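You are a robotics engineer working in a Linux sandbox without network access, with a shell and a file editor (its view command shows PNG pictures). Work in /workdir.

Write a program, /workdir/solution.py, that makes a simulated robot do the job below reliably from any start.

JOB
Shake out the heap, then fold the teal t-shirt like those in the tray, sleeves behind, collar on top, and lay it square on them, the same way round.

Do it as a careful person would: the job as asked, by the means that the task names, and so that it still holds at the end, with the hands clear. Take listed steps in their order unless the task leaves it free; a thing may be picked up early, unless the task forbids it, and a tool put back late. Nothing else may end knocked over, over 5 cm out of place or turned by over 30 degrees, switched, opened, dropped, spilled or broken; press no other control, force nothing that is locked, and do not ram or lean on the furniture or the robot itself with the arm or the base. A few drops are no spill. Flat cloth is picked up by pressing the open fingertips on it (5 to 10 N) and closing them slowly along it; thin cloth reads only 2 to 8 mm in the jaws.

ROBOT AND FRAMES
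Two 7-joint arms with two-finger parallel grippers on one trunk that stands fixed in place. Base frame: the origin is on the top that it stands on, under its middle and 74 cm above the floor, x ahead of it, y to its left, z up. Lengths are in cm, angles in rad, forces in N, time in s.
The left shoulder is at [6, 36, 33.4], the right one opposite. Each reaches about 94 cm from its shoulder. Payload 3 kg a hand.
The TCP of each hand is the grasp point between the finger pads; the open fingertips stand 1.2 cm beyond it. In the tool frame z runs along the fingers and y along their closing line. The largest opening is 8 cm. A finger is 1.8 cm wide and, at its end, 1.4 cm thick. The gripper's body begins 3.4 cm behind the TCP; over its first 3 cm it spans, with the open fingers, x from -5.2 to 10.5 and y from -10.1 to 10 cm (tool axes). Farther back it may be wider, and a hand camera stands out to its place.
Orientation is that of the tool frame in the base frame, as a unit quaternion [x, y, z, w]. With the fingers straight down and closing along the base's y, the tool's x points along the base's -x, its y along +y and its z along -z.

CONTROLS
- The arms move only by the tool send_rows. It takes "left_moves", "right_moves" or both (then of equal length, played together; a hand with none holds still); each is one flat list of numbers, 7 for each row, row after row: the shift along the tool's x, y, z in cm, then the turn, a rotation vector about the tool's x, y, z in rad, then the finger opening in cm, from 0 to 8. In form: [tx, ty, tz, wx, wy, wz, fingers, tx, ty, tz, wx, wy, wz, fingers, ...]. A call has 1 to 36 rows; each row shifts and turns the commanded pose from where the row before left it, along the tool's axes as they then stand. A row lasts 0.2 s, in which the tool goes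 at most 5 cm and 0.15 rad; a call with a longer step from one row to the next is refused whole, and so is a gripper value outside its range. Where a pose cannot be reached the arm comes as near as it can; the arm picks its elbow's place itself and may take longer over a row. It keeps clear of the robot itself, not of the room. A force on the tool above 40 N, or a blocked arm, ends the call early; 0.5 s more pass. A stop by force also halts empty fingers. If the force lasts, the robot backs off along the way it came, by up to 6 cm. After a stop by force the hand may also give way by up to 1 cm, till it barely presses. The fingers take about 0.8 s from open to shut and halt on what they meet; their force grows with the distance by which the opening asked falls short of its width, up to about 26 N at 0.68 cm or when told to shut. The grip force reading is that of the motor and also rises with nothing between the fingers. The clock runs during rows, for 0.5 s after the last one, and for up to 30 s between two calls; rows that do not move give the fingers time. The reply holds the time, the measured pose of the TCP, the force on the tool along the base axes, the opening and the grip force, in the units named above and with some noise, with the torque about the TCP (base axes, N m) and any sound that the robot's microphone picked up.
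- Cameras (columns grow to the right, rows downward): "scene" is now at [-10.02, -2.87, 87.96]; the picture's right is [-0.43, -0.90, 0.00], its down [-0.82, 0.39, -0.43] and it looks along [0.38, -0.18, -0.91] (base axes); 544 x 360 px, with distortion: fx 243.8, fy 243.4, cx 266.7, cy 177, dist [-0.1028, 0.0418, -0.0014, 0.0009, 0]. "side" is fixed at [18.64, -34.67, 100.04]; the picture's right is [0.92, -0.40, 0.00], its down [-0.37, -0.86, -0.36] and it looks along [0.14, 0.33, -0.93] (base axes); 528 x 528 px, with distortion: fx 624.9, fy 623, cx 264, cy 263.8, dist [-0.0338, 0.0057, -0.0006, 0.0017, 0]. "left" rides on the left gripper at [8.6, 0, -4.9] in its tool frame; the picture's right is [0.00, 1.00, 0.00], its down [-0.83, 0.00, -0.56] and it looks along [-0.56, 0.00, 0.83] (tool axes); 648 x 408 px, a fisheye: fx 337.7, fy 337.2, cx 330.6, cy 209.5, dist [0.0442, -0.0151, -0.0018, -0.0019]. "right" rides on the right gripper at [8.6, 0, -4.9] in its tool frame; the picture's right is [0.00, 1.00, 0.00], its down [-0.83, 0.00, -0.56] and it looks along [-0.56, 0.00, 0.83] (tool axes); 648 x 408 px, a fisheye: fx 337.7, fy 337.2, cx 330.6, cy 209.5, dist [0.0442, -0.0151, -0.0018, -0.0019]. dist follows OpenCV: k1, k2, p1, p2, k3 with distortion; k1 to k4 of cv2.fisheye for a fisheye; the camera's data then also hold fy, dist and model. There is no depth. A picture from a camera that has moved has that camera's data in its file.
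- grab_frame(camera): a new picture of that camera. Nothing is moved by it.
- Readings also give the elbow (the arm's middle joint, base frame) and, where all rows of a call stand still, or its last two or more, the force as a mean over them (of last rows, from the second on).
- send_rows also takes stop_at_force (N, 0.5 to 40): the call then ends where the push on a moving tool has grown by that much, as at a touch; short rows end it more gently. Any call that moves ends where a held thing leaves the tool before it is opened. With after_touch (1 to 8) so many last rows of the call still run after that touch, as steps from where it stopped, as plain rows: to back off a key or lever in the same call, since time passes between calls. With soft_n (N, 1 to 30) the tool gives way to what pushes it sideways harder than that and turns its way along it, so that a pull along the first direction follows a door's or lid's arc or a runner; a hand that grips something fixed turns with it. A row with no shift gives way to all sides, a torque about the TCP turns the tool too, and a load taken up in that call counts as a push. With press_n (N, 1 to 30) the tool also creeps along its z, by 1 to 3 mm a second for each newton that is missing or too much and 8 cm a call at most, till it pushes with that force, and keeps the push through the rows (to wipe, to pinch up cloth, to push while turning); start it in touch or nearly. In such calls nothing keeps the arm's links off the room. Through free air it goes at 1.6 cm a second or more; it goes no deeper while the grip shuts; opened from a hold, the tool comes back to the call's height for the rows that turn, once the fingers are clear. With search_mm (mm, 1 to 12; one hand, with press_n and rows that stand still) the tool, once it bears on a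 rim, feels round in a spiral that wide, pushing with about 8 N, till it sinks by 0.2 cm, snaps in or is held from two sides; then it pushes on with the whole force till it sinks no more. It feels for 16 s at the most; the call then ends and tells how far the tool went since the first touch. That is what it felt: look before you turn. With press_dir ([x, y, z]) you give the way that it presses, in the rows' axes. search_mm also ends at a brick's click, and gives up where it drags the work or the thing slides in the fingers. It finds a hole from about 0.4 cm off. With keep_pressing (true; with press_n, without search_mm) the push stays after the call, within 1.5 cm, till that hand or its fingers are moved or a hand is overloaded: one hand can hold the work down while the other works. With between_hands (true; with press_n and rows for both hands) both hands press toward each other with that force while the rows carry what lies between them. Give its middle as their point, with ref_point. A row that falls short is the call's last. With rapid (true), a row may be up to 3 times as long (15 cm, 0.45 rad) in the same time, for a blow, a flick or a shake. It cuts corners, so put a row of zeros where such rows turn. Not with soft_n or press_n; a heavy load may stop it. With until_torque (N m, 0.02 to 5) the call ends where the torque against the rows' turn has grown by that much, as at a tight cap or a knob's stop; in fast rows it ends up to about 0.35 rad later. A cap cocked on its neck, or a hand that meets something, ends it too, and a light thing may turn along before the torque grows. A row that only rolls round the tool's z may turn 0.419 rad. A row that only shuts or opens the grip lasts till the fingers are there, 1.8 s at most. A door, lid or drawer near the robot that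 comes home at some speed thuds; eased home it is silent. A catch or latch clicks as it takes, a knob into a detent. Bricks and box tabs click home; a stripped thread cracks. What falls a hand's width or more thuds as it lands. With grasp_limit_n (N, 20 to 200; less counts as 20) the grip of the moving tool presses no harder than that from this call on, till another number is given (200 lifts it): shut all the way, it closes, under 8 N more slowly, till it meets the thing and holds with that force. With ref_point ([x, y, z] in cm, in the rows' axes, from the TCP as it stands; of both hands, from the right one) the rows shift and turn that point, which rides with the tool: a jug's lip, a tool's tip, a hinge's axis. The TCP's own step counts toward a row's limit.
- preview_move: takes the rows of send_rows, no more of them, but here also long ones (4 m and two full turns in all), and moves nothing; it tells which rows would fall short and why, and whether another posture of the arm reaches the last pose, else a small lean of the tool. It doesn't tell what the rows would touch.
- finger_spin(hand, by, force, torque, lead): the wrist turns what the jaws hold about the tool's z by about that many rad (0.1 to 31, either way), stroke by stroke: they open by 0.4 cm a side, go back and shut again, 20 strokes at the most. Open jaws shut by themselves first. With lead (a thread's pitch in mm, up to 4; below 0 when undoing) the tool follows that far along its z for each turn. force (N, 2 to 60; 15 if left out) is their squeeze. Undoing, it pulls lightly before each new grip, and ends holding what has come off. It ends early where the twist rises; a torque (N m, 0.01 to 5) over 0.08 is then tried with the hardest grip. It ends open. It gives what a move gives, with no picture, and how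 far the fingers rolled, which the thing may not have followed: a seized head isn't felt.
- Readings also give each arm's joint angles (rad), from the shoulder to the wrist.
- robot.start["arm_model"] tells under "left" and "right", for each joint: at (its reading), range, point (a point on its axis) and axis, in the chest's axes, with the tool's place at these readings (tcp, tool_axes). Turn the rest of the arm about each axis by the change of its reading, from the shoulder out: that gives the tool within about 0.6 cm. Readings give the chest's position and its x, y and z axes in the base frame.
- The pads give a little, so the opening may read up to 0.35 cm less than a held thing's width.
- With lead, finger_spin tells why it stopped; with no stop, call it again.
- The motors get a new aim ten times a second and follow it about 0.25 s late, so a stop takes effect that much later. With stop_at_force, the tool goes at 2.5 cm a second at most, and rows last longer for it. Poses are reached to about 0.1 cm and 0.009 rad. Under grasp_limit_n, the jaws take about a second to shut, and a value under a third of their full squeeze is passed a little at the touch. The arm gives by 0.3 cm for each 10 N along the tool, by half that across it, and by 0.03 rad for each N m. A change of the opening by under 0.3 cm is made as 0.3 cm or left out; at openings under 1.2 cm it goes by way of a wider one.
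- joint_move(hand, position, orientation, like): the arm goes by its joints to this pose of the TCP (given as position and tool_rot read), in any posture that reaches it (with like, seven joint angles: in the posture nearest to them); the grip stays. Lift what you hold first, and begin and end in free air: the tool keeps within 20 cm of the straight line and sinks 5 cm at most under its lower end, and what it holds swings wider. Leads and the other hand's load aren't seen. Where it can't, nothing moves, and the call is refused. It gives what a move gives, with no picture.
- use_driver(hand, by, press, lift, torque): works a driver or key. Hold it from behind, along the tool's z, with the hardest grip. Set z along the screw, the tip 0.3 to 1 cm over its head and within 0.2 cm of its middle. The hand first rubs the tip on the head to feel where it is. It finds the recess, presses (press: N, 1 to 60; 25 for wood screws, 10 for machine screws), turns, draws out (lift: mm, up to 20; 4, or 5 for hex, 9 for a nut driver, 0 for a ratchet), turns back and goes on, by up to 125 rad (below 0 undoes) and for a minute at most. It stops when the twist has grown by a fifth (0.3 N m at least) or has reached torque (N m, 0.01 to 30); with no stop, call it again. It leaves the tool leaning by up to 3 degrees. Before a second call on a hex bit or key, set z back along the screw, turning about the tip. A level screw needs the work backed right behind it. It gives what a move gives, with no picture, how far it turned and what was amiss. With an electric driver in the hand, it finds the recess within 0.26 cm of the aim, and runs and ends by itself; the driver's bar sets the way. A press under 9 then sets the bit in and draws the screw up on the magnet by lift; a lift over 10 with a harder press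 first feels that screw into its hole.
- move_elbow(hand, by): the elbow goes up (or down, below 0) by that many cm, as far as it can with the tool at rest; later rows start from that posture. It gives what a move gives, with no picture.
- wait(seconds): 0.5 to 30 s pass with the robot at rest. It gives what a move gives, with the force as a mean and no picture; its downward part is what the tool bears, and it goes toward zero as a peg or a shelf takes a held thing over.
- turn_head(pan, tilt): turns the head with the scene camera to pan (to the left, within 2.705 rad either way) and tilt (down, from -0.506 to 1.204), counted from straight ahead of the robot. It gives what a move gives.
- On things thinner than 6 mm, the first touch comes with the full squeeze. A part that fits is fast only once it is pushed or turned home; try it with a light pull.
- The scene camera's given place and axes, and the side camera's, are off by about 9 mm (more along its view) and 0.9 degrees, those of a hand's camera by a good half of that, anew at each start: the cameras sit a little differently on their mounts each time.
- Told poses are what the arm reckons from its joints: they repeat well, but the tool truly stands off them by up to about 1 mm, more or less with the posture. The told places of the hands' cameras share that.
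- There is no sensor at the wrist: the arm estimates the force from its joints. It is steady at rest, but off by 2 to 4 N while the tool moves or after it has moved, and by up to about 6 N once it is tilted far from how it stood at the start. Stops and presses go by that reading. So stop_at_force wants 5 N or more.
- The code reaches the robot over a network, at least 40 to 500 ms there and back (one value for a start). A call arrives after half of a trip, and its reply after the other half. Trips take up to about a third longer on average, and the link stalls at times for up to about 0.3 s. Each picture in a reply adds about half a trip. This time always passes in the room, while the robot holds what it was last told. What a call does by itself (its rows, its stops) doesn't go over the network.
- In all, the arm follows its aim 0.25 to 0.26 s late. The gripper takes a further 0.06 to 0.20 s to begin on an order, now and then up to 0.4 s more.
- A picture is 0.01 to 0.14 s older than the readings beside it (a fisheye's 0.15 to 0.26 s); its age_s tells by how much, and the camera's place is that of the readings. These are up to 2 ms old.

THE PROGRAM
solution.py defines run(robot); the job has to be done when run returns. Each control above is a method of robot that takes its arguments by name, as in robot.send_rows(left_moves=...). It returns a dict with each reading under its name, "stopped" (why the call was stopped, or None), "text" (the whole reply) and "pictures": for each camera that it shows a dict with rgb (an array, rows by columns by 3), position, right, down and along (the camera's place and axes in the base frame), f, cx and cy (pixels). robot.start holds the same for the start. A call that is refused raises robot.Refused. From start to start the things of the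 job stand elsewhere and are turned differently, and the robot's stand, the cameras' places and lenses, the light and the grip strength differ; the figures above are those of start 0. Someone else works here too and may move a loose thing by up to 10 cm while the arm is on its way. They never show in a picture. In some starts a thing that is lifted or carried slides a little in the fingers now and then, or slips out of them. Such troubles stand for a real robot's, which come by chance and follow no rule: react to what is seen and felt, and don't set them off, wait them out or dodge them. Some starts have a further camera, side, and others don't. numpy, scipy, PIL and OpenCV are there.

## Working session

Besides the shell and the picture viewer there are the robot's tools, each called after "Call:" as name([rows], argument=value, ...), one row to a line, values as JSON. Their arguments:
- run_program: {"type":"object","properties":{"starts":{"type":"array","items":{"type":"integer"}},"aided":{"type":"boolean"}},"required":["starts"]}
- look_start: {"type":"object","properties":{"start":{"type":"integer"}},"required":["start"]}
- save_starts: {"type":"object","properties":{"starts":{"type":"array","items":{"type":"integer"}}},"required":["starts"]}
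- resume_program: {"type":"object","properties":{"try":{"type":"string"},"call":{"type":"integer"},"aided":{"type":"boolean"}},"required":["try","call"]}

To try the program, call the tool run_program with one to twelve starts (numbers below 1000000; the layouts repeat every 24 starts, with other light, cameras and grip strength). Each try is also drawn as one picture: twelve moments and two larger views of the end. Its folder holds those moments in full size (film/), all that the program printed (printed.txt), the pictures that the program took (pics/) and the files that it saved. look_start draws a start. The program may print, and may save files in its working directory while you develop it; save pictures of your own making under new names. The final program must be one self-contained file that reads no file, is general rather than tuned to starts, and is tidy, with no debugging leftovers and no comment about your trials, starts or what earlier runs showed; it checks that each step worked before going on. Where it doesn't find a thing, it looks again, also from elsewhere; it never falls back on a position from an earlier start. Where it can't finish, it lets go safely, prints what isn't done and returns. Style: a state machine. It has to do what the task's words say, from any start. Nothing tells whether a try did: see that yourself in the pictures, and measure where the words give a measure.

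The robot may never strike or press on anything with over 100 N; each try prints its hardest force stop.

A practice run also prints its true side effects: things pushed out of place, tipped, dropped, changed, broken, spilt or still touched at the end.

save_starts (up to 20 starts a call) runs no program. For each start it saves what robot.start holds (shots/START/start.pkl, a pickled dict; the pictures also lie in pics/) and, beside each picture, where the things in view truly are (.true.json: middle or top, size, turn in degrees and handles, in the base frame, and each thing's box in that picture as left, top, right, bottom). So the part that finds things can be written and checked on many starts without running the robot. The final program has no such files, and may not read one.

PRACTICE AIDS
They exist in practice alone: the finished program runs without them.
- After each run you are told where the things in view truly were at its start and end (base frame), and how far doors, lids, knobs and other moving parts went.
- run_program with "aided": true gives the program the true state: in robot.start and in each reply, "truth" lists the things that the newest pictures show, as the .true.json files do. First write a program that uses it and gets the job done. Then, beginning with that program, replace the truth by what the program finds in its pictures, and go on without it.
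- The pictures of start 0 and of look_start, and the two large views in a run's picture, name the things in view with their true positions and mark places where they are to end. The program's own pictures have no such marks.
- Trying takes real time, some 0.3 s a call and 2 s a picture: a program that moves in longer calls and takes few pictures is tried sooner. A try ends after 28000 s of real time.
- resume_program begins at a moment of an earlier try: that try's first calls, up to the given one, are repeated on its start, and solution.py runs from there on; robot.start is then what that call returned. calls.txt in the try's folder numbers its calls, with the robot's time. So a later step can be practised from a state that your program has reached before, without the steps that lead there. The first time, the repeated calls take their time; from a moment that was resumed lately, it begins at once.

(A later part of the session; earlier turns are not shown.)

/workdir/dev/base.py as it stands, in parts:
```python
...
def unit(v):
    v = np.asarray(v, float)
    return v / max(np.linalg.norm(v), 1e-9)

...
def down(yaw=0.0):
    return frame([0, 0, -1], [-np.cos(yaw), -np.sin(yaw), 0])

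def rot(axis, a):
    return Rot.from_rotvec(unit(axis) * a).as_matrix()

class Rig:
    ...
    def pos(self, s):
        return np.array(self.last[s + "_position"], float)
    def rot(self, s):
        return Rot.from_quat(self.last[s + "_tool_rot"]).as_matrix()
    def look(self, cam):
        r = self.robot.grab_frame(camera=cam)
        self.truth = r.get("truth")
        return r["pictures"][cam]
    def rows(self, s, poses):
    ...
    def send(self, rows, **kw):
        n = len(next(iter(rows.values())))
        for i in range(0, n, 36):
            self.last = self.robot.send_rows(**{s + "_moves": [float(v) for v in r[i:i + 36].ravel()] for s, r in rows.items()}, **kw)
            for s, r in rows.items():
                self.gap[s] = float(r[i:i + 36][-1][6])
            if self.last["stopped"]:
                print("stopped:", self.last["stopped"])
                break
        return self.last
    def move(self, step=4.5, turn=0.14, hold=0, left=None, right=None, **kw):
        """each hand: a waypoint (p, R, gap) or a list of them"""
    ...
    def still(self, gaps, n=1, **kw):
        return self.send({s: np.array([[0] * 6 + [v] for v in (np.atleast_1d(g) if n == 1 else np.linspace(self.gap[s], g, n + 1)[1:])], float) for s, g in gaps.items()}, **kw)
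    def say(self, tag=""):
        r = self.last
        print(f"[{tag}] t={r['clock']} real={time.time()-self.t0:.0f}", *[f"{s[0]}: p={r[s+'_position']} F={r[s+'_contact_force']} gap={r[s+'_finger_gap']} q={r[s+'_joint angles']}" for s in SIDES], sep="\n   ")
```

View /workdir/tmp/o.png

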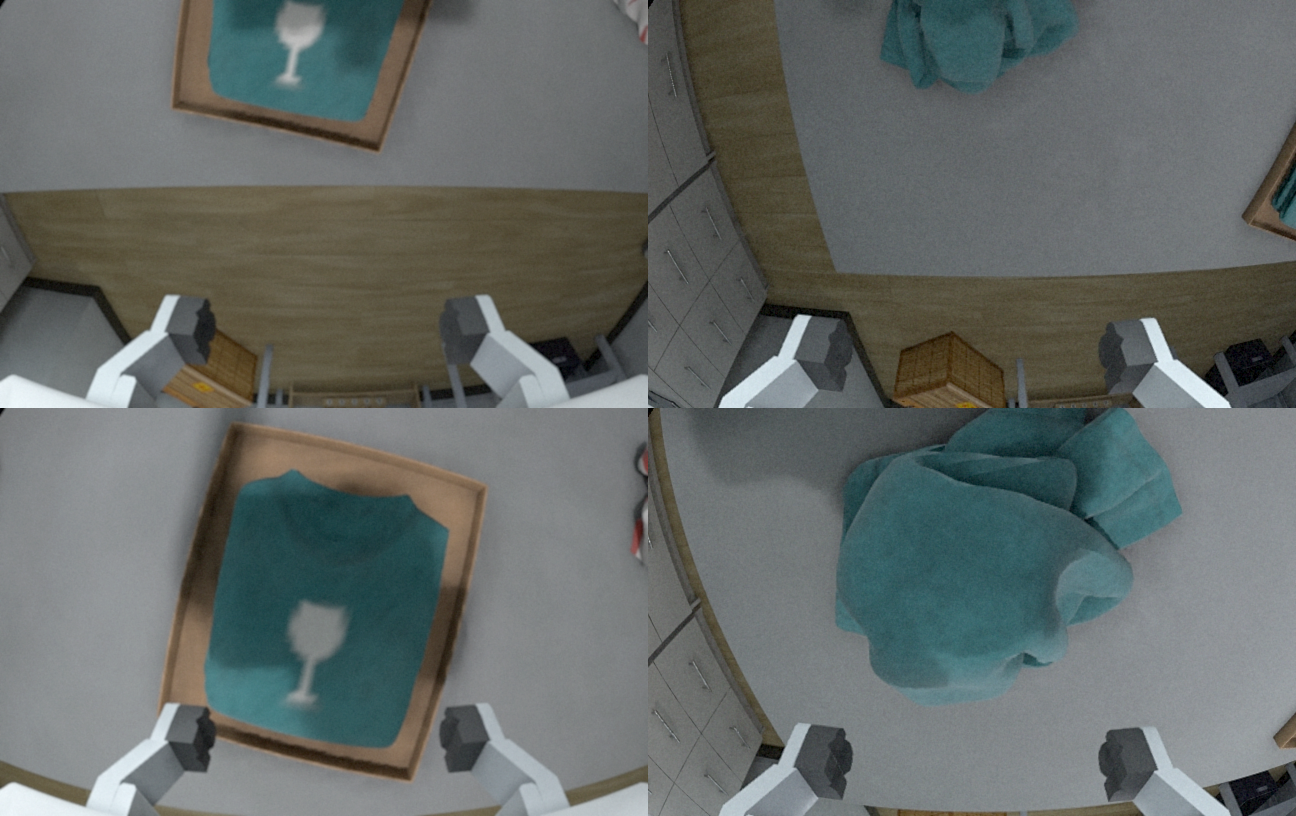

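```bash
cd /workdir; cat >> dev/base.py <<'E'
    def tr(self, tag=""):
        for t in self.truth or []:
            if t["name"] == "teal t-shirt":
                print("  TRUTH", tag, {k: t[k] for k in ("centre", "top_z", "own_corners", "neck", "lies_open")})

CAM_AT = np.array([8.6, 0, -4.9])
CAM_AXES = np.array([[0, 1, 0], [-0.826, 0, -0.5638], [-0.5638, 0, 0.826]]).T

def cam_pose(at, along, dn):
    z = unit(along); y = np.asarray(dn, float); y = unit(y - z * (y @ z))
    C = np.column_stack([np.cross(y, z), y, z])
    R = Rot.from_matrix(C @ CAM_AXES.T).as_matrix()
    return np.asarray(at, float) - R @ CAM_AT, R
E
cat > dev/e1.py <<'E'
def run(robot):
    g = Rig(robot)
    robot.turn_head(pan=0, tilt=1.0)
    g.move(left=([25, -19, 22], down(-0.8), 8), right=([45, -55, 32], down(0), 8))
    g.say("above")
    g.look("left")
    g.move(left=([25, -19, 6.0],), step=2)
    g.say("down")
    g.look("left")
    g.still({"left": 0}, n=5)
    g.say("shut")
    g.move(left=[([28, -17, 30],), ([40, -5, 55],)])
    g.say("up")
    g.look("scene"); g.look("side"); g.tr()
    g.move(right=cam_pose([45, -50, 32], [0, 1, -0.1], [0, 0, 1]))
    g.say("side look")
    g.look("right"); g.tr()
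    robot.wait(seconds=2)
    g.look("right"); g.tr()
    g.say("end")
E
cat dev/base.py dev/e1.py > solution.py
```

```text
(no output)
```

Call:
run_program(starts=[0], aided=true)

```text
start 0: the program ran to its end; ended at 25 s after 13 calls; force stops 0; side effects: shop tee is still touched; picture: runs/004_start0/film.png
truly, at the start (base frame, cm): teal t-shirt middle [24.9, -18.8, 3.2], its own corners (two of the hem, then the upper outer ends) [[32.8, -19.4, 0.1], [25.5, -19.2, 0.1], [21.3, -8.3, 0.1], [29.2, -27.2, 0.1]], the middle of its top edge [16.9, -15.4, 0.5], 21% lying open
truly, at the end (base frame, cm): teal t-shirt middle [40.3, -4.6, 47.8], its own corners (two of the hem, then the upper outer ends) [[44.6, -3.4, 41.1], [41.9, -7.2, 45.6], [35.1, 2.5, 40.9], [47.9, -7.1, 32.2]], the middle of its top edge [33.2, -3.7, 40.5], 12% lying open
[above] t=4.2 real=4
   l: p=[25.02, -18.97, 22.04] F=[0.3, 0.6, 0.5] gap=7.99 q=[0.864, 0.25, 0.387, 2.07, -0.127, 0.841, 0.527]
   r: p=[45.02, -54.99, 32.08] F=[1.7, -0.6, 2.4] gap=7.99 q=[-0.349, -0.328, -0.099, 2.452, -0.037, 1.019, -0.424]
[down] t=7.4 real=12
   l: p=[24.89, -19.08, 5.99] F=[1.4, -0.3, -0.5] gap=7.99 q=[0.942, 0.569, 0.284, 2.079, -0.3, 0.531, 0.646]
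   r: p=[45.0, -54.97, 32.06] F=[1.7, -0.6, 2.1] gap=7.99 q=[-0.349, -0.33, -0.098, 2.454, -0.038, 1.018, -0.422]
[shut] t=12.8 real=47
   l: p=[25.0, -19.08, 6.01] F=[0.7, -0.1, -1.0] gap=0.86 q=[0.939, 0.569, 0.284, 2.079, -0.298, 0.531, 0.644]
   r: p=[45.0, -54.97, 32.06] F=[1.7, -0.3, 1.9] gap=7.99 q=[-0.349, -0.33, -0.098, 2.454, -0.038, 1.018, -0.422]
[up] t=16.4 real=72
   l: p=[39.97, -5.13, 55.11] F=[-0.7, -0.8, -0.8] gap=0.86 q=[0.611, -0.051, 0.26, 1.564, 0.012, 1.628, 0.072]
   r: p=[45.01, -54.97, 32.06] F=[1.5, -0.9, 2.5] gap=7.99 q=[-0.349, -0.33, -0.098, 2.454, -0.038, 1.018, -0.422]
  TRUTH  {'centre': [40.3, -4.6, 47.8], 'top_z': 58.4, 'own_corners': [[44.5, -3.3, 41.0], [41.9, -7.2, 45.6], [35.0, 2.5, 40.9], [47.7, -6.9, 32.1]], 'neck': [33.2, -3.8, 40.6], 'lies_open': 0.12}
[side look] t=21.0 real=101
   l: p=[39.96, -5.17, 55.09] F=[-0.5, -0.8, -1.0] gap=0.86 q=[0.611, -0.051, 0.262, 1.564, 0.012, 1.627, 0.072]
   r: p=[44.99, -40.7, 35.44] F=[1.4, -3.4, -0.9] gap=7.99 q=[0.183, -0.344, -0.611, 2.41, 0.613, 1.422, -2.159]
  TRUTH  {'centre': [40.3, -4.6, 47.8], 'top_z': 58.4, 'own_corners': [[44.6, -3.4, 41.1], [41.9, -7.2, 45.6], [35.1, 2.5, 40.9], [47.9, -7.1, 32.2]], 'neck': [33.2, -3.7, 40.5], 'lies_open': 0.12}
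  TRUTH  {'centre': [40.3, -4.6, 47.8], 'top_z': 58.3, 'own_corners': [[44.6, -3.4, 41.1], [41.9, -7.2, 45.6], [35.1, 2.5, 40.9], [47.9, -7.1, 32.2]], 'neck': [33.2, -3.7, 40.5], 'lies_open': 0.12}
[end] t=21.0 real=127
   l: p=[39.96, -5.17, 55.09] F=[-0.5, -0.8, -1.0] gap=0.86 q=[0.611, -0.051, 0.262, 1.564, 0.012, 1.627, 0.072]
   r: p=[44.99, -40.7, 35.44] F=[1.4, -3.4, -0.9] gap=7.99 q=[0.183, -0.344, -0.611, 2.41, 0.613, 1.422, -2.159]
```

```bash
cd /workdir; cat > tmp/sheet.py <<'E'
import sys,glob,cv2,numpy as np,os
# usage: sheet.py run [filter...] ; contact sheet of program pictures
run=glob.glob(f'/workdir/runs/{int(sys.argv[1]):03d}_*')[0]
fs=sorted(glob.glob(run+'/pics/*.png'))
fs=[f for f in fs if not os.path.basename(f).startswith('000')]
lo,hi=0,9999; cams=[]; cols=3; W=540
for a in sys.argv[2:]:
    if a.startswith('c='): cols=int(a[2:]); W=1620//cols
    elif '-' in a: lo,hi=map(int,a.split('-'))
    else: cams.append(a)
fs=[f for f in fs if lo<=int(os.path.basename(f).split('_')[0])<=hi and (not cams or any(c in os.path.basename(f) for c in cams))]
H=int(W*.66)
ims=[]
for f in fs:
    im=cv2.imread(f); g=np.log(0.45)/np.log(np.clip(im.mean()/255,0.1,0.9)); im=(255*(im/255.)**min(g,1)).astype(np.uint8)
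    s=min(W/im.shape[1],H/im.shape[0]); im=cv2.resize(im,None,fx=s,fy=s,interpolation=cv2.INTER_AREA if s<1 else cv2.INTER_CUBIC)
    o=np.zeros((H,W,3),np.uint8); o[:im.shape[0],:im.shape[1]]=im[:H,:W]
    cv2.putText(o,os.path.basename(f)[:-4],(4,16),0,.55,(0,255,255),2); ims.append(o)
while len(ims)%cols: ims.append(np.zeros((H,W,3),np.uint8))
cv2.imwrite('/workdir/tmp/o.png',np.vstack([np.hstack(ims[i:i+cols]) for i in range(0,len(ims),cols)]))
print(len(fs),'pictures')
E
python3 tmp/sheet.py 4
```

```text
6 pictures
```

View /workdir/tmp/o.png

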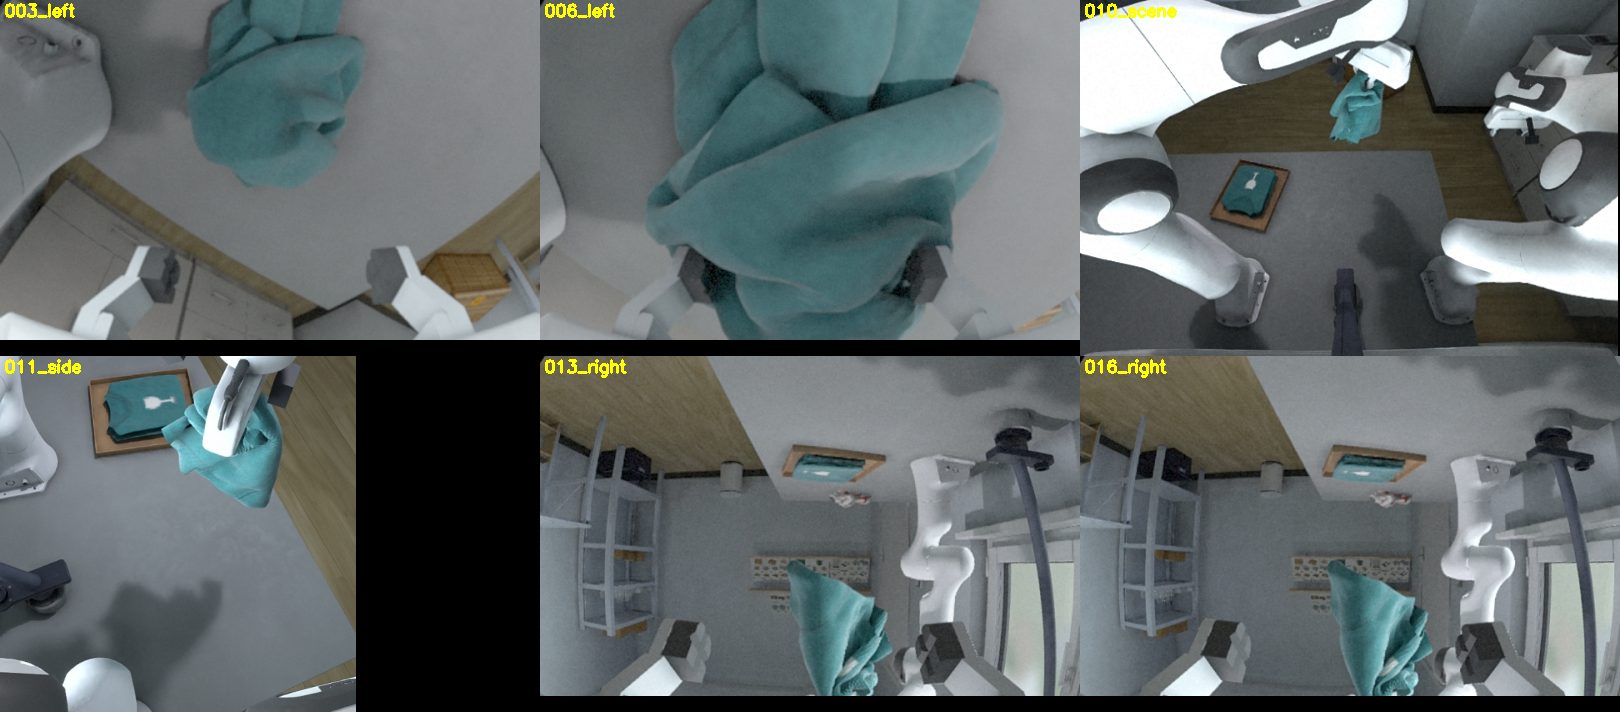

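```bash
cd /workdir; cat > dev/e2.py <<'E'
def shirt(g, cam="scene"):
    g.look(cam); g.tr()
    t = [t for t in g.truth if t["name"] == "teal t-shirt"][0]
    return np.array(t["own_corners"]), np.array(t["centre"]), t

def pinch(g, targets, opening=5, force=7, n=6):
    g.move(**{s: ([p[0], p[1], 9], R, opening) for s, (p, R) in targets.items()})
    g.move(step=3, **{s: ([p[0], p[1], 2.2], R, opening) for s, (p, R) in targets.items()})
    g.say("low")
    g.send({s: np.array([[0] * 6 + [opening]] * 4, float) for s in targets}, press_n=force)
    g.say("pressed"); print(g.last["text"][:200])
    g.send({s: np.array([[0, 0, 0, 0, 0, 0.002 * (-1) ** i, v] for i, v in enumerate(list(np.linspace(opening, 0, n + 1)[1:]) + [0, 0])], float) for s in targets}, press_n=force)
    g.say("shut")

def yaw_for(d, pref):
    a = np.arctan2(d[1], d[0])
    return pref + (a - pref + np.pi / 2) % np.pi - np.pi / 2

def run(robot):
    g = Rig(robot)
    robot.turn_head(pan=0, tilt=1.0)
    c, m, t = shirt(g)
    d = unit((m - c[2])[:2])
    p = c[2][:2] + 2 * d
    g.move(left=([p[0], p[1], 22], down(yaw_for(d, -0.8)), 5), right=([45, -55, 32], down(0), 8))
    g.look("left")
    pinch(g, {"left": (p, down(yaw_for(d, -0.8)))})
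    g.look("left")
    g.move(left=[([p[0], p[1], 15],), ([45, -22, 64], down(-0.8))], hold=3)
    g.say("up")
    c, m, t = shirt(g)
    g.move(left=[([45, -22, 52],), ([45, -22, 52],), ([45, -22, 64],), ([45, -22, 64],)] * 3, step=14, rapid=True, hold=5)
    g.say("shaken")
    c, m, t = shirt(g)
    low = int(np.argmin(c[:, 2])); L = np.linalg.norm(c[low] - g.pos("left"))
    print("low", low, L)
    g.move(left=[([45, -27, L - 1],), ([45, -27 + L * 0.5, L * 0.6],), ([45, -27 + L * 0.85, 15],)], hold=2)
    c, m, t = shirt(g)
    g.look("side")
    d = unit((g.pos("left") - c[low])[:2])
    p = c[low][:2] + 2 * d
    R = down(yaw_for(d, 0.8))
    g.move(right=([p[0], p[1], 22], R, 5))
    g.look("right")
    pinch(g, {"right": (p, R)})
    h = (L - 4) / 2
    g.move(right=[([p[0], p[1], 15],), ([42, -7 - h, 45], down(1.2))], left=[(None,), ([42, -7 + h, 45], down(-1.2))], hold=3)
    g.say("spread")
    c, m, t = shirt(g)
    drop = 45 - c[:, 2].min()
    g.move(right=[([30, -7 - h, drop + 3],), ([42, -7 - h, drop * 0.5],), ([55, -7 - h, 3],)], left=[([30, -7 + h, drop + 3],), ([42, -7 + h, drop * .5],), ([55, -7 + h, 3],)], hold=1)
    g.still({"left": 5, "right": 5})
    g.move(left=[([55, -7 + h, 15],), ([50, 45, 35], down(0))], right=[([55, -7 - h, 15],), ([45, -55, 32], down(0))])
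    c, m, t = shirt(g)
    g.look("side")
    g.say("end")
E
cat dev/base.py dev/e2.py > solution.py
```

```text
(no output)
```

Call:
run_program(starts=[0,4,17], aided=true)

```text
start 0: the program ran to its end; ended at 48 s after 29 calls; force stops 0; side effects: none; picture: runs/005_start0/film.png
truly, at the start (base frame, cm): teal t-shirt middle [24.9, -18.8, 3.2], its own corners (two of the hem, then the upper outer ends) [[32.8, -19.4, 0.1], [25.5, -19.2, 0.1], [21.3, -8.3, 0.1], [29.2, -27.2, 0.1]], the middle of its top edge [16.9, -15.4, 0.5], 21% lying open
truly, at the end (base frame, cm): teal t-shirt middle [41.6, 11.6, 2.2], its own corners (two of the hem, then the upper outer ends) [[24.7, 23.1, 0.3], [37.6, 5.2, 2.3], [56.2, 14.1, 1.2], [33.6, 12.1, 0.1]], the middle of its top edge [49.6, 8.3, 0.2], 26% lying open; folded teal t-shirt middle [40.9, 39.8, 3.5], turned 77.0 degrees; folded teal t-shirt middle [39.9, 39.9, 1.4], turned 75.0 degrees; t-shirt tray middle [40.3, 39.4, 1.2], turned 76.0 degrees
l: p=[42.14, -20.4, 54.86] F=[0.0, 0.4, -0.5] gap=0.49 q=[0.927, 0.653, 0.19, 0.539, -0.122, 1.957, 0.166]
   r: p=[45.03, -54.98, 32.02] F=[0.3, -0.9, 2.0] gap=7.99 q=[-0.349, -0.33, -0.098, 2.454, -0.038, 1.018, -0.424]
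  TRUTH  {'centre': [43.1, -22.5, 31.6], 'top_z': 55.6, 'own_corners': [[38.8, -16.1, 10.3], [35.7, -20.7, 25.2], [40.9, -18.9, 54.5], [46.7, -26.2, 12.1]], 'neck': [48.6, -15.6, 35.2], 'lies_open': 0.11}
low 0 44.89141566045785
  TRUTH  {'centre': [45.2, -27.3, 22.4], 'top_z': 46.4, 'own_corners': [[40.3, -20.4, 1.2], [38.3, -25.1, 16.0], [43.2, -24.3, 45.3], [48.8, -30.3, 2.7]], 'neck': [49.8, -20.2, 26.0], 'lies_open': 0.1}
[low] t=28.9 real=126
   l: p=[44.4, -25.73, 45.58] F=[-0.3, -0.9, -1.5] gap=0.49 q=[0.967, 0.846, 0.155, 0.461, -0.117, 1.841, 0.171]
   r: p=[42.92, -35.21, 25.87] F=[0.0, -2.1, 0.9] gap=5.02 q=[0.927, -0.705, -0.913, 2.697, -0.642, 1.025, -0.82]
[pressed] t=30.6 real=133
   l: p=[44.39, -25.74, 45.58] F=[-0.3, -0.9, -1.5] gap=0.49 q=[0.967, 0.846, 0.155, 0.461, -0.117, 1.841, 0.171]
   r: p=[42.91, -35.22, 25.23] F=[3.3, -1.8, 1.1] gap=5.02 q=[0.93, -0.691, -0.927, 2.704, -0.648, 1.004, -0.822]
clock: 30.6
left_position: [44.39, -25.74, 45.58]
left_tool_rot: [0.42, 0.907, 0.0, -0.002]
left_contact_force: [-0.3, -0.9, -1.5]
left_mean force: [-0.29, -0.92, -1.49]
left_torque: [0.04, 0.07, 0.02
[shut] t=33.0 real=143
   l: p=[44.39, -25.74, 45.58] F=[-0.2, -1.0, -1.5] gap=0.49 q=[0.967, 0.846, 0.155, 0.461, -0.117, 1.841, 0.171]
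   r: p=[42.94, -35.26, 24.85] F=[1.5, -0.9, 0.7] gap=0.0 q=[0.93, -0.684, -0.934, 2.709, -0.649, 0.99, -0.822]
[spread] t=34.1 real=148
   l: p=[44.4, -25.73, 45.58] F=[-0.3, -0.9, -1.5] gap=0.49 q=[0.967, 0.846, 0.155, 0.461, -0.117, 1.841, 0.171]
   r: p=[42.93, -35.15, 24.73] F=[1.2, -1.9, 1.3] gap=0.0 q=[0.934, -0.681, -0.935, 2.71, -0.649, 0.986, -0.82]
  TRUTH  {'centre': [45.4, -27.1, 22.4], 'top_z': 46.4, 'own_corners': [[40.0, -21.8, 1.1], [37.7, -26.9, 16.0], [43.2, -24.3, 45.3], [49.2, -29.5, 2.7]], 'neck': [51.1, -20.2, 26.3], 'lies_open': 0.1}
  TRUTH  {'centre': [41.6, 11.6, 2.2], 'top_z': 8.1, 'own_corners': [[24.7, 23.1, 0.3], [37.6, 5.2, 2.3], [56.2, 14.1, 1.2], [33.6, 12.1, 0.1]], 'neck': [49.6, 8.3, 0.2], 'lies_open': 0.26}
[end] t=46.4 real=204
   l: p=[49.85, 45.02, 34.97] F=[1.8, -0.4, -0.5] gap=5.02 q=[0.321, -0.358, -0.485, 2.358, -0.182, 1.108, -0.054]
   r: p=[45.02, -54.97, 32.12] F=[2.9, 0.5, -0.4] gap=4.98 q=[0.553, -0.562, -0.922, 2.431, -0.496, 1.126, -0.052]

start 4: the program ran to its end; ended at 41 s after 29 calls; force stops 0; side effects: none; picture: runs/005_start4/film.png
truly, at the start (base frame, cm): teal t-shirt middle [35.5, -21.8, 3.2], its own corners (two of the hem, then the upper outer ends) [[43.4, -21.2, 0.1], [36.2, -22.2, 0.1], [30.3, -12.1, 0.1], [41.2, -29.4, 0.1]], the middle of its top edge [27.1, -19.8, 0.5], 20% lying open
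truly, at the end (base frame, cm): teal t-shirt middle [31.4, 11.6, 3.2], its own corners (two of the hem, then the upper outer ends) [[33.3, 14.1, 0.2], [24.8, 12.1, 0.2], [27.1, 16.4, 0.1], [33.2, 6.4, 0.1]], the middle of its top edge [37.3, 17.5, 0.4], 18% lying open; folded teal t-shirt middle [50.2, 41.4, 3.5], turned 91.0 degrees; folded teal t-shirt middle [49.2, 41.0, 1.4], turned 88.0 degrees; t-shirt tray middle [49.7, 40.9, 1.2], turned 90.0 degrees
=[0.2, -0.8, -0.3] gap=8.0 q=[-0.517, -0.332, 0.061, 2.456, 0.023, 1.018, -0.473]
  TRUTH  {'centre': [44.3, -22.7, 30.4], 'top_z': 54.6, 'own_corners': [[45.3, -17.5, 8.5], [39.0, -18.7, 23.6], [41.8, -19.3, 52.5], [45.0, -24.5, 10.9]], 'neck': [49.6, -15.8, 34.3], 'lies_open': 0.1}
low 0 45.39481358040806
  TRUTH  {'centre': [45.7, -27.1, 24.2], 'top_z': 48.3, 'own_corners': [[45.7, -22.1, 2.1], [40.2, -23.6, 17.3], [43.1, -23.3, 46.3], [47.0, -29.1, 4.7]], 'neck': [49.3, -19.1, 28.0], 'lies_open': 0.09}
[low] t=24.9 real=119
   l: p=[44.22, -24.81, 47.41] F=[-0.2, -1.9, -0.7] gap=0.49 q=[0.941, 0.817, 0.22, 0.468, -0.166, 1.866, 0.188]
   r: p=[44.81, -30.73, 20.34] F=[-0.1, -2.8, 0.3] gap=4.99 q=[1.005, -0.394, -0.925, 2.705, -0.473, 0.737, -0.351]
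[pressed] t=26.4 real=127
   l: p=[44.22, -24.81, 47.41] F=[-0.2, -2.1, -0.7] gap=0.49 q=[0.941, 0.817, 0.22, 0.468, -0.166, 1.866, 0.188]
   r: p=[44.83, -30.7, 19.42] F=[0.1, -1.3, 0.4] gap=4.99 q=[1.018, -0.365, -0.944, 2.712, -0.461, 0.702, -0.361]
clock: 26.4
left_position: [44.22, -24.81, 47.41]
left_tool_rot: [0.415, 0.91, -0.001, 0.0]
left_contact_force: [-0.2, -2.1, -0.7]
left_mean force: [-0.32, -2.18, -0.67]
left_torque: [0.18, 0.02, -0.2
[shut] t=28.7 real=139
   l: p=[44.22, -24.81, 47.41] F=[-0.3, -2.2, -0.8] gap=0.49 q=[0.941, 0.817, 0.22, 0.468, -0.166, 1.866, 0.188]
   r: p=[44.88, -30.71, 19.0] F=[-0.4, -1.9, 2.2] gap=0.0 q=[1.026, -0.349, -0.953, 2.716, -0.454, 0.684, -0.367]
[spread] t=29.7 real=145
   l: p=[44.22, -24.81, 47.4] F=[-0.4, -2.1, -0.8] gap=0.49 q=[0.942, 0.817, 0.218, 0.468, -0.164, 1.866, 0.188]
   r: p=[44.79, -30.46, 18.86] F=[0.0, -1.5, 0.4] gap=0.0 q=[1.03, -0.344, -0.951, 2.719, -0.452, 0.677, -0.363]
  TRUTH  {'centre': [45.4, -23.5, 24.2], 'top_z': 48.3, 'own_corners': [[47.3, -18.0, 2.7], [41.3, -18.0, 18.1], [43.1, -23.3, 46.2], [45.1, -24.8, 4.9]], 'neck': [51.7, -19.1, 28.5], 'lies_open': 0.09}
stopped: stopped in row 11 (right hand): the arm was blocked (upper arm on something outside); the commanded pose is now the measured one
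  TRUTH  {'centre': [31.4, 11.6, 3.2], 'top_z': 9.9, 'own_corners': [[33.3, 14.1, 0.2], [24.8, 12.1, 0.2], [27.1, 16.4, 0.1], [33.2, 6.4, 0.1]], 'neck': [37.3, 17.5, 0.4], 'lies_open': 0.18}
[end] t=40.4 real=189
   l: p=[49.91, 45.01, 35.12] F=[0.6, -3.3, 1.1] gap=4.99 q=[0.202, -0.34, -0.377, 2.358, -0.133, 1.103, -0.094]
   r: p=[44.96, -55.01, 32.03] F=[0.9, -1.0, 0.3] gap=4.99 q=[0.559, -0.562, -0.927, 2.429, -0.494, 1.127, -0.056]

start 17: the program ran to its end; ended at 38 s after 29 calls; force stops 0; side effects: none; picture: runs/005_start17/film.png
truly, at the start (base frame, cm): teal t-shirt middle [35.2, -27.6, 3.2], its own corners (two of the hem, then the upper outer ends) [[42.9, -25.7, 0.1], [35.9, -27.8, 0.1], [28.5, -18.8, 0.1], [42.0, -34.1, 0.1]], the middle of its top edge [26.5, -26.9, 0.5], 21% lying open
truly, at the end (base frame, cm): teal t-shirt middle [39.7, 11.9, 2.2], its own corners (two of the hem, then the upper outer ends) [[37.6, 8.1, 0.2], [34.7, 20.8, 2.3], [55.6, 15.8, 1.3], [31.2, 7.7, 0.1]], the middle of its top edge [47.3, 11.9, 0.2], 23% lying open; folded teal t-shirt middle [46.8, 35.9, 3.5], turned 98.0 degrees; folded teal t-shirt middle [45.6, 34.8, 1.4], turned 96.0 degrees; t-shirt tray middle [46.3, 35.4, 1.2], turned 97.0 degrees
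real=63
   l: p=[42.42, -21.7, 53.06] F=[-0.8, 0.2, 0.5] gap=0.46 q=[0.911, 0.724, 0.29, 0.473, -0.204, 1.962, 0.23]
   r: p=[44.95, -54.99, 31.96] F=[-1.3, 0.3, -0.8] gap=7.99 q=[-0.361, -0.332, -0.087, 2.459, -0.033, 1.011, -0.424]
  TRUTH  {'centre': [43.8, -23.3, 29.5], 'top_z': 53.9, 'own_corners': [[45.7, -17.8, 7.5], [40.2, -17.9, 22.6], [41.1, -20.2, 52.2], [43.8, -25.1, 10.2]], 'neck': [50.5, -18.2, 33.8], 'lies_open': 0.1}
low 0 45.84410540080371
  TRUTH  {'centre': [45.1, -26.3, 25.8], 'top_z': 50.2, 'own_corners': [[46.4, -20.9, 3.6], [40.7, -21.8, 18.6], [42.2, -22.4, 48.4], [45.9, -28.8, 6.4]], 'neck': [50.7, -19.8, 29.9], 'lies_open': 0.1}
[low] t=22.8 real=105
   l: p=[43.46, -23.82, 49.2] F=[0.0, 2.3, -0.8] gap=0.46 q=[0.927, 0.789, 0.271, 0.468, -0.199, 1.904, 0.23]
   r: p=[44.94, -29.43, 22.76] F=[0.2, 1.2, -0.4] gap=4.99 q=[0.7, -0.347, -0.555, 2.686, -0.255, 0.771, -0.253]
[pressed] t=24.3 real=113
   l: p=[43.45, -23.85, 49.21] F=[0.0, 0.8, -0.4] gap=0.46 q=[0.927, 0.789, 0.271, 0.468, -0.199, 1.902, 0.23]
   r: p=[44.95, -29.4, 21.71] F=[-0.1, 1.4, -2.1] gap=4.99 q=[0.703, -0.319, -0.564, 2.697, -0.248, 0.735, -0.26]
clock: 24.3
left_position: [43.45, -23.85, 49.21]
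left_tool_rot: [0.4, 0.916, 0.001, -0.004]
left_contact_force: [0.0, 0.8, -0.4]
left_mean force: [0.06, 1.43, -0.61]
left_torque: [0.2, 0.1, -0.04]
le
[shut] t=26.5 real=124
   l: p=[43.44, -23.85, 49.21] F=[-0.1, 0.3, -0.4] gap=0.46 q=[0.927, 0.789, 0.271, 0.468, -0.199, 1.902, 0.23]
   r: p=[44.92, -29.39, 20.94] F=[-0.2, -0.1, -0.7] gap=0.0 q=[0.707, -0.3, -0.567, 2.705, -0.241, 0.707, -0.267]
[spread] t=27.4 real=128
   l: p=[43.48, -23.8, 49.19] F=[0.1, 2.2, -0.8] gap=0.46 q=[0.925, 0.789, 0.271, 0.468, -0.199, 1.904, 0.23]
   r: p=[44.93, -29.09, 20.73] F=[-1.8, 1.2, 0.0] gap=0.0 q=[0.712, -0.291, -0.565, 2.705, -0.234, 0.7, -0.264]
  TRUTH  {'centre': [45.3, -21.7, 25.8], 'top_z': 50.0, 'own_corners': [[50.3, -17.4, 4.3], [46.3, -15.8, 19.9], [42.2, -22.3, 48.3], [44.0, -22.3, 6.5]], 'neck': [52.9, -20.3, 30.2], 'lies_open': 0.09}
  TRUTH  {'centre': [39.7, 11.9, 2.2], 'top_z': 7.0, 'own_corners': [[37.6, 8.1, 0.2], [34.7, 20.8, 2.3], [55.6, 15.8, 1.3], [31.2, 7.7, 0.1]], 'neck': [47.3, 11.9, 0.2], 'lies_open': 0.23}
[end] t=37.7 real=180
   l: p=[50.03, 45.06, 34.94] F=[0.0, 1.0, 0.5] gap=5.04 q=[0.082, -0.319, -0.265, 2.356, -0.093, 1.096, -0.127]
   r: p=[44.95, -54.98, 32.05] F=[-0.4, 0.8, -0.9] gap=5.04 q=[0.358, -0.461, -0.759, 2.445, -0.354, 1.068, -0.176]
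```

```bash
cd /workdir; cut -c1-260 runs/005_start0/printed.txt | head -50; cat runs/005_start0/calls.txt | tr '\n' ';'; sed -i 's/run=glob.glob.*/run=glob.glob("\/workdir\/runs\/"+(sys.argv[1] if "_" in sys.argv[1] else "%03d_*"%int(sys.argv[1])))[0]/' tmp/sheet.py; python3 tmp/sheet.py 005_start0
```

```text
  TRUTH  {'centre': [24.9, -18.8, 3.2], 'top_z': 11.1, 'own_corners': [[32.8, -19.4, 0.1], [25.5, -19.2, 0.1], [21.3, -8.3, 0.1], [29.2, -27.2, 0.1]], 'neck': [16.9, -15.4, 0.5], 'lies_open': 0.21}
[low] t=8.4 real=12
   l: p=[21.92, -10.11, 2.18] F=[0.1, 0.2, 0.6] gap=5.02 q=[0.937, 0.497, 0.239, 2.379, -0.379, 0.302, 0.279]
   r: p=[44.99, -55.02, 32.04] F=[1.5, 0.3, 1.4] gap=7.99 q=[-0.349, -0.33, -0.099, 2.454, -0.038, 1.018, -0.424]
[pressed] t=10.1 real=20
   l: p=[21.91, -10.17, 1.54] F=[0.4, 0.0, 3.3] gap=5.02 q=[0.948, 0.515, 0.227, 2.374, -0.389, 0.288, 0.288]
   r: p=[44.99, -55.02, 32.04] F=[1.4, 0.2, 1.4] gap=7.99 q=[-0.349, -0.33, -0.099, 2.454, -0.038, 1.018, -0.424]
clock: 10.1
left_position: [21.91, -10.17, 1.54]
left_tool_rot: [0.579, 0.816, -0.001, -0.002]
left_contact_force: [0.4, 0.0, 3.3]
left_mean force: [0.08, -0.21, 2.13]
left_torque: [-0.05, 0.0, 0.2]
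l
[shut] t=12.6 real=34
   l: p=[21.87, -10.21, 1.45] F=[-0.9, 0.3, 7.7] gap=0.49 q=[0.953, 0.517, 0.222, 2.374, -0.394, 0.279, 0.291]
   r: p=[44.99, -55.02, 32.04] F=[1.5, 0.4, 1.5] gap=7.99 q=[-0.349, -0.33, -0.099, 2.454, -0.038, 1.018, -0.424]
[up] t=17.2 real=67
   l: p=[41.37, -20.1, 55.69] F=[0.2, 0.4, -0.6] gap=0.49 q=[0.885, 0.67, 0.349, 0.496, -0.232, 1.998, 0.199]
   r: p=[44.99, -55.01, 32.04] F=[0.4, -0.8, 2.0] gap=7.99 q=[-0.349, -0.33, -0.099, 2.454, -0.038, 1.018, -0.424]
  TRUTH  {'centre': [42.1, -22.3, 32.4], 'top_z': 56.4, 'own_corners': [[38.8, -15.4, 11.2], [36.0, -17.2, 26.3], [40.2, -18.7, 55.4], [45.0, -26.6, 12.9]], 'neck': [47.6, -15.7, 35.8], 'lies_open': 0.1}
[shaken] t=19.0 real=76
   l: p=[42.14, -20.4, 54.86] F=[0.0, 0.4, -0.5] gap=0.49 q=[0.927, 0.653, 0.19, 0.539, -0.122, 1.957, 0.166]
   r: p=[45.03, -54.98, 32.02] F=[0.3, -0.9, 2.0] gap=7.99 q=[-0.349, -0.33, -0.098, 2.454, -0.038, 1.018, -0.424]
  TRUTH  {'centre': [43.1, -22.5, 31.6], 'top_z': 55.6, 'own_corners': [[38.8, -16.1, 10.3], [35.7, -20.7, 25.2], [40.9, -18.9, 54.5], [46.7, -26.2, 12.1]], 'neck': [48.6, -15.6, 35.2], 'lies_open': 0.11}
low 0 44.89141566045785
  TRUTH  {'centre': [45.2, -27.3, 22.4], 'top_z': 46.4, 'own_corners': [[40.3, -20.4, 1.2], [38.3, -25.1, 16.0], [43.2, -24.3, 45.3], [48.8, -30.3, 2.7]], 'neck': [49.8, -20.2, 26.0], 'lies_open': 0.1}
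[low] t=28.9 real=126
   l: p=[44.4, -25.73, 45.58] F=[-0.3, -0.9, -1.5] gap=0.49 q=[0.967, 0.846, 0.155, 0.461, -0.117, 1.841, 0.171]
   r: p=[42.92, -35.21, 25.87] F=[0.0, -2.1, 0.9] gap=5.02 q=[0.927, -0.705, -0.913, 2.697, -0.642, 1.025, -0.82]
[pressed] t=30.6 real=133
   l: p=[44.39, -25.74, 45.58] F=[-0.3, -0.9, -1.5] gap=0.49 q=[0.967, 0.846, 0.155, 0.461, -0.117, 1.841, 0.171]
   r: p=[42.91, -35.22, 25.23] F=[3.3, -1.8, 1.1] gap=5.02 q=[0.93, -0.691, -0.927, 2.704, -0.648, 1.004, -0.822]
clock: 30.6
left_position: [44.39, -25.74, 45.58]
left_tool_rot: [0.42, 0.907, 0.0, -0.002]
left_contact_force: [-0.3, -0.9, -1.5]
left_mean force: [-0.29, -0.92, -1.49]
left_torque: [0.04, 0.07, 0.02
[shut] t=33.0 real=143
   l: p=[44.39, -25.74, 45.58] F=[-0.2, -1.0, -1.5] gap=0.49 q=[0.967, 0.846, 0.155, 0.461, -0.117, 1.841, 0.171]
   r: p=[42.94, -35.26, 24.85] F=[1.5, -0.9, 0.7] gap=0.0 q=[0.93, -0.684, -0.934, 2.709, -0.649, 0.99, -0.822]
[spread] t=34.1 real=148
   l: p=[44.4, -25.73, 45.58] F=[-0.3, -0.9, -1.5] gap=0.49 q=[0.967, 0.846, 0.155, 0.461, -0.117, 1.841, 0.171]
   r: p=[42.93, -35.15, 24.73] F=[1.2, -1.9, 1.3] gap=0.0 q=[0.934, -0.681, -0.935, 2.71, -0.649, 0.986, -0.82]
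  TRUTH  {'centre': [45.4, -27.1, 22.4], 'top_z': 46.4, 'own_corners': [[40.0, -21.8, 1.1], [37.7, -26.9, 16.0], [43.2, -24.3, 45.3], [49.2, -29.5, 2.7]], 'neck': [51.1, -20.2, 26.3], 'lies_open': 0.1}
  TRUTH  {'centre': [41.6, 11.6, 2.2], 'top_z': 8.1, 'own_corners': [[24.7, 23.1, 0.3], [37.6, 5.2, 2.3], [56.2, 14.1, 1.2], [33.6, 12.1, 0.1]], 'neck': [49.6, 8.3, 0.2], 'lies_open': 0.26}
[end] t=46.4 real=204
   l: p=[49.85, 45.02, 34.97] F=[1.8, -0.4, -0.5] gap=5.02 q=[0.321, -0.358, -0.485, 2.358, -0.182, 1.108, -0.054]
   r: p=[45.02, -54.97, 32.12] F=[2.9, 0.5, -0.4] gap=4.98 q=[0.553, -0.562, -0.922, 2.431, -0.496, 1.126, -0.052]
1 1.5 s turn_head;2 1.9 s grab_frame;3 4.9 s send_rows;4 5.3 s grab_frame;5 7.0 s send_rows;6 8.4 s send_rows;7 10.1 s send_rows;8 12.6 s send_rows;9 12.9 s grab_frame;10 17.2 s send_rows;11 17.6 s grab_frame;12 19.0 s send_rows;13 19.3 s grab_frame;14 21.0 s send_rows;15 21.4 s grab_frame;16 21.9 s grab_frame;17 26.2 s send_rows;18 26.5 s grab_frame;19 27.8 s send_rows;20 28.9 s send_rows;21 30.6 s send_rows;22 33.0 s send_rows;23 34.1 s send_rows;24 34.5 s grab_frame;25 41.1 s send_rows;26 42.8 s send_rows;27 46.4 s send_rows;28 46.8 s grab_frame;29 47.4 s grab_frame;11 pictures
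```

View /workdir/tmp/o.png

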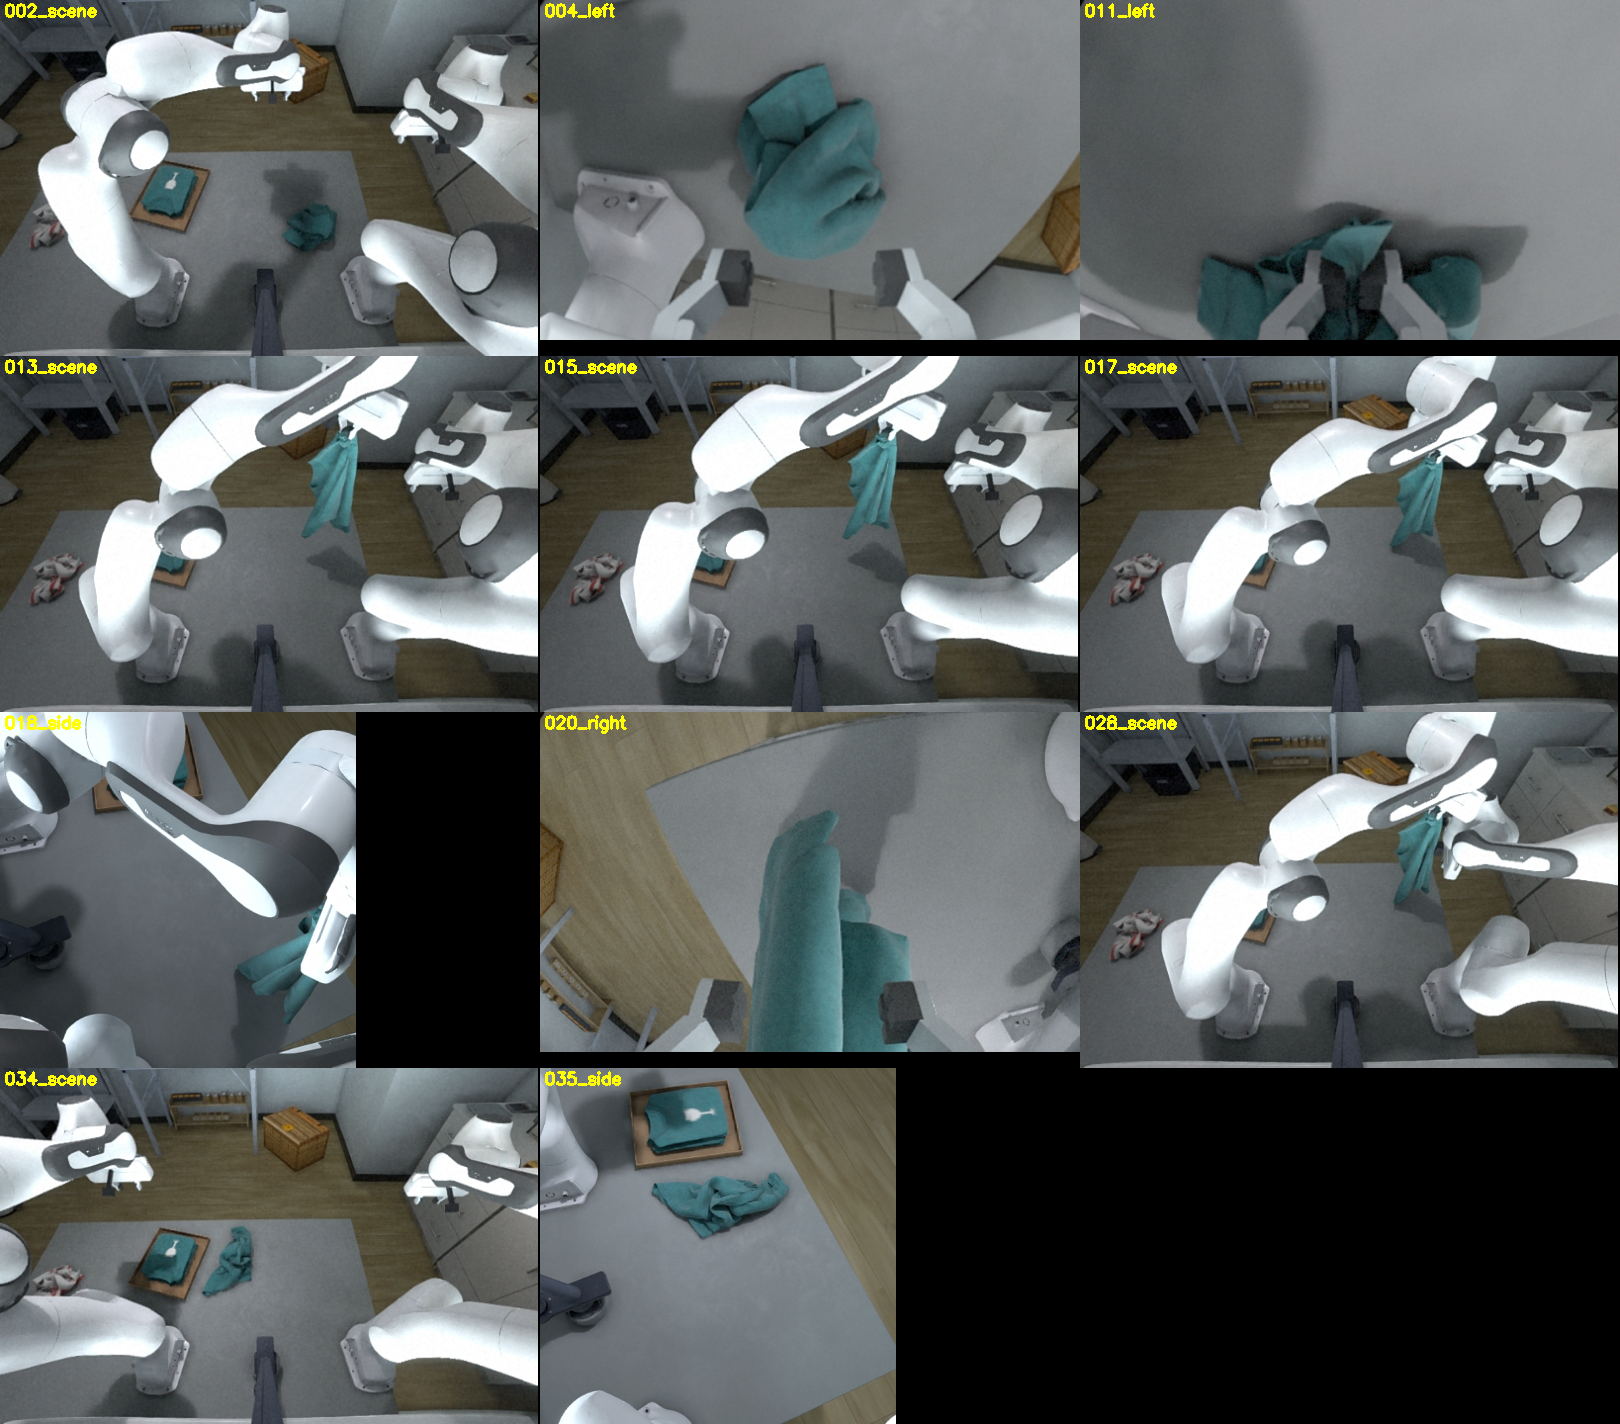

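```bash
cd /workdir; cat >> dev/base.py <<'E'

SHOULDER = {"left": np.array([6.0, 36.0, 33.4]), "right": np.array([6.0, -36.0, 33.4])}

def arm_shape(s, p, R):
    """shoulder-to-wrist distance and the x of a raised elbow"""
    z = R[:, 2]
    d = np.asarray(p, float) - 20.7 * z - SHOULDER[s]
    d = d - 8.8 * unit(d - z * (d @ z))
    D = np.linalg.norm(d)
    a = np.arccos(np.clip((32.66 ** 2 + D * D - 39.28 ** 2) / (2 * 32.66 * D), -1, 1))
    e = np.arctan2(d[2], np.hypot(d[0], d[1]))
    return D, SHOULDER[s][0] + 32.66 * np.cos(e + a) * unit(d[:2])[0]

def easy(s, p, R):
    D, ex = arm_shape(s, p, R)
    return 29 < D < 68.5 and ex > -9

def leaned(s, p, R):
    out = np.asarray(p, float) - SHOULDER[s]
    axis = np.cross([0, 0, -1], [out[0], out[1], 0])
    for a in np.arange(0, 1.3, 0.05):
        for sg in (1, -1):
            S = rot(axis, sg * a) @ R
            if easy(s, p, S):
                return S
    print("no easy lean", s, p)
    return R

def at(s, p, yaw, gap=None):
    return (p, leaned(s, p, down(yaw)), gap)
E
python3 - <<'E'
import re
s=open('/workdir/dev/base.py').read()
s=s.replace('''            if self.last["stopped"]:
                print("stopped:", self.last["stopped"])
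                break
''','''            extra = [l for l in self.last["text"].split("\\n") if not l.startswith(("left", "right", "clock", "chest", "head"))]
            if extra:
                print("  TEXT", extra)
            if self.last["stopped"]:
                print("stopped:", self.last["stopped"])
                break
''').replace("""q={r[s+'_joint angles']}\"""","""el={r[s+'_elbow']} q={r[s+'_joint angles']}\"""")
open('/workdir/dev/base.py','w').write(s)
s=open('/workdir/dev/e2.py').read()
s=s[:s.index('def run(')]
s+='''def run(robot):
    g = Rig(robot)
    robot.turn_head(pan=0, tilt=1.0)
    c, m, t = shirt(g)
    d = unit((m - c[2])[:2])
    p = c[2][:2] + 2 * d
    g.move(left=([p[0], p[1], 22], down(yaw_for(d, -0.8)), 5), right=([45, -55, 32], down(0), 8))
    pinch(g, {"left": (p, down(yaw_for(d, -0.8)))})
    g.move(left=[([p[0], p[1], 15],), at("left", [43, -20, 54], -0.8)], hold=1)
    g.say("up")
    g.move(left=[([43, -20, 46],), ([43, -20, 46],), ([43, -20, 54],), ([43, -20, 54],)] * 2, step=14, rapid=True, hold=2)
    g.say("shaken")
    c, m, t = shirt(g)
    low = 3; L = np.linalg.norm(c[low] - g.pos("left"))
    print("low", low, L)
    g.move(left=[at("left", [43, -26, L - 1], -0.8), at("left", [43, -26 + L * 0.5, L * 0.6], -0.8), at("left", [43, -26 + L * 0.9, 12], -0.8)], hold=1)
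    c, m, t = shirt(g)
    g.look("side")
    d = unit((g.pos("left") - c[low])[:2])
    p = c[low][:2] + 2 * d
    R = down(yaw_for(d, 0.8))
    g.move(right=([p[0], p[1], 22], R, 5))
    g.look("right")
    pinch(g, {"right": (p, R)})
    h = (L - 3) / 2
    y0 = -3
    def both(x, z):
        return at("left", [x, y0 + h, z], -0.8), at("right", [x, y0 - h, z], 0.8)
    def go(pts, **kw):
        w = [both(*p) for p in pts]
        g.move(left=[a for a, b in w], right=[b for a, b in w], **kw)
    g.move(right=([p[0], p[1], 12],))
    go([(42, 45)], hold=2)
    g.say("spread")
    c, m, t = shirt(g)
    drop = 45 - c[:, 2].min()
    go([(32, drop + 1), (27, drop - 5)])
    g.say("near")
    go([(38, drop * .55), (50, 6), (59, 3)], hold=1)
    g.still({"left": 5, "right": 5})
    g.move(left=[([59, y0 + h, 15],), ([50, 45, 35], down(0))], right=[([59, y0 - h, 15],), ([45, -55, 32], down(0))])
    c, m, t = shirt(g)
    g.look("side")
    g.say("end")
    g.move(left=cam_pose([40, y0, 45], [0, 0, -1], [1, 0, 0]) + (8,))
    g.look("left")
'''
open('/workdir/dev/e2.py','w').write(s)
E
cat dev/base.py dev/e2.py > solution.py
```

```text
(no output)
```

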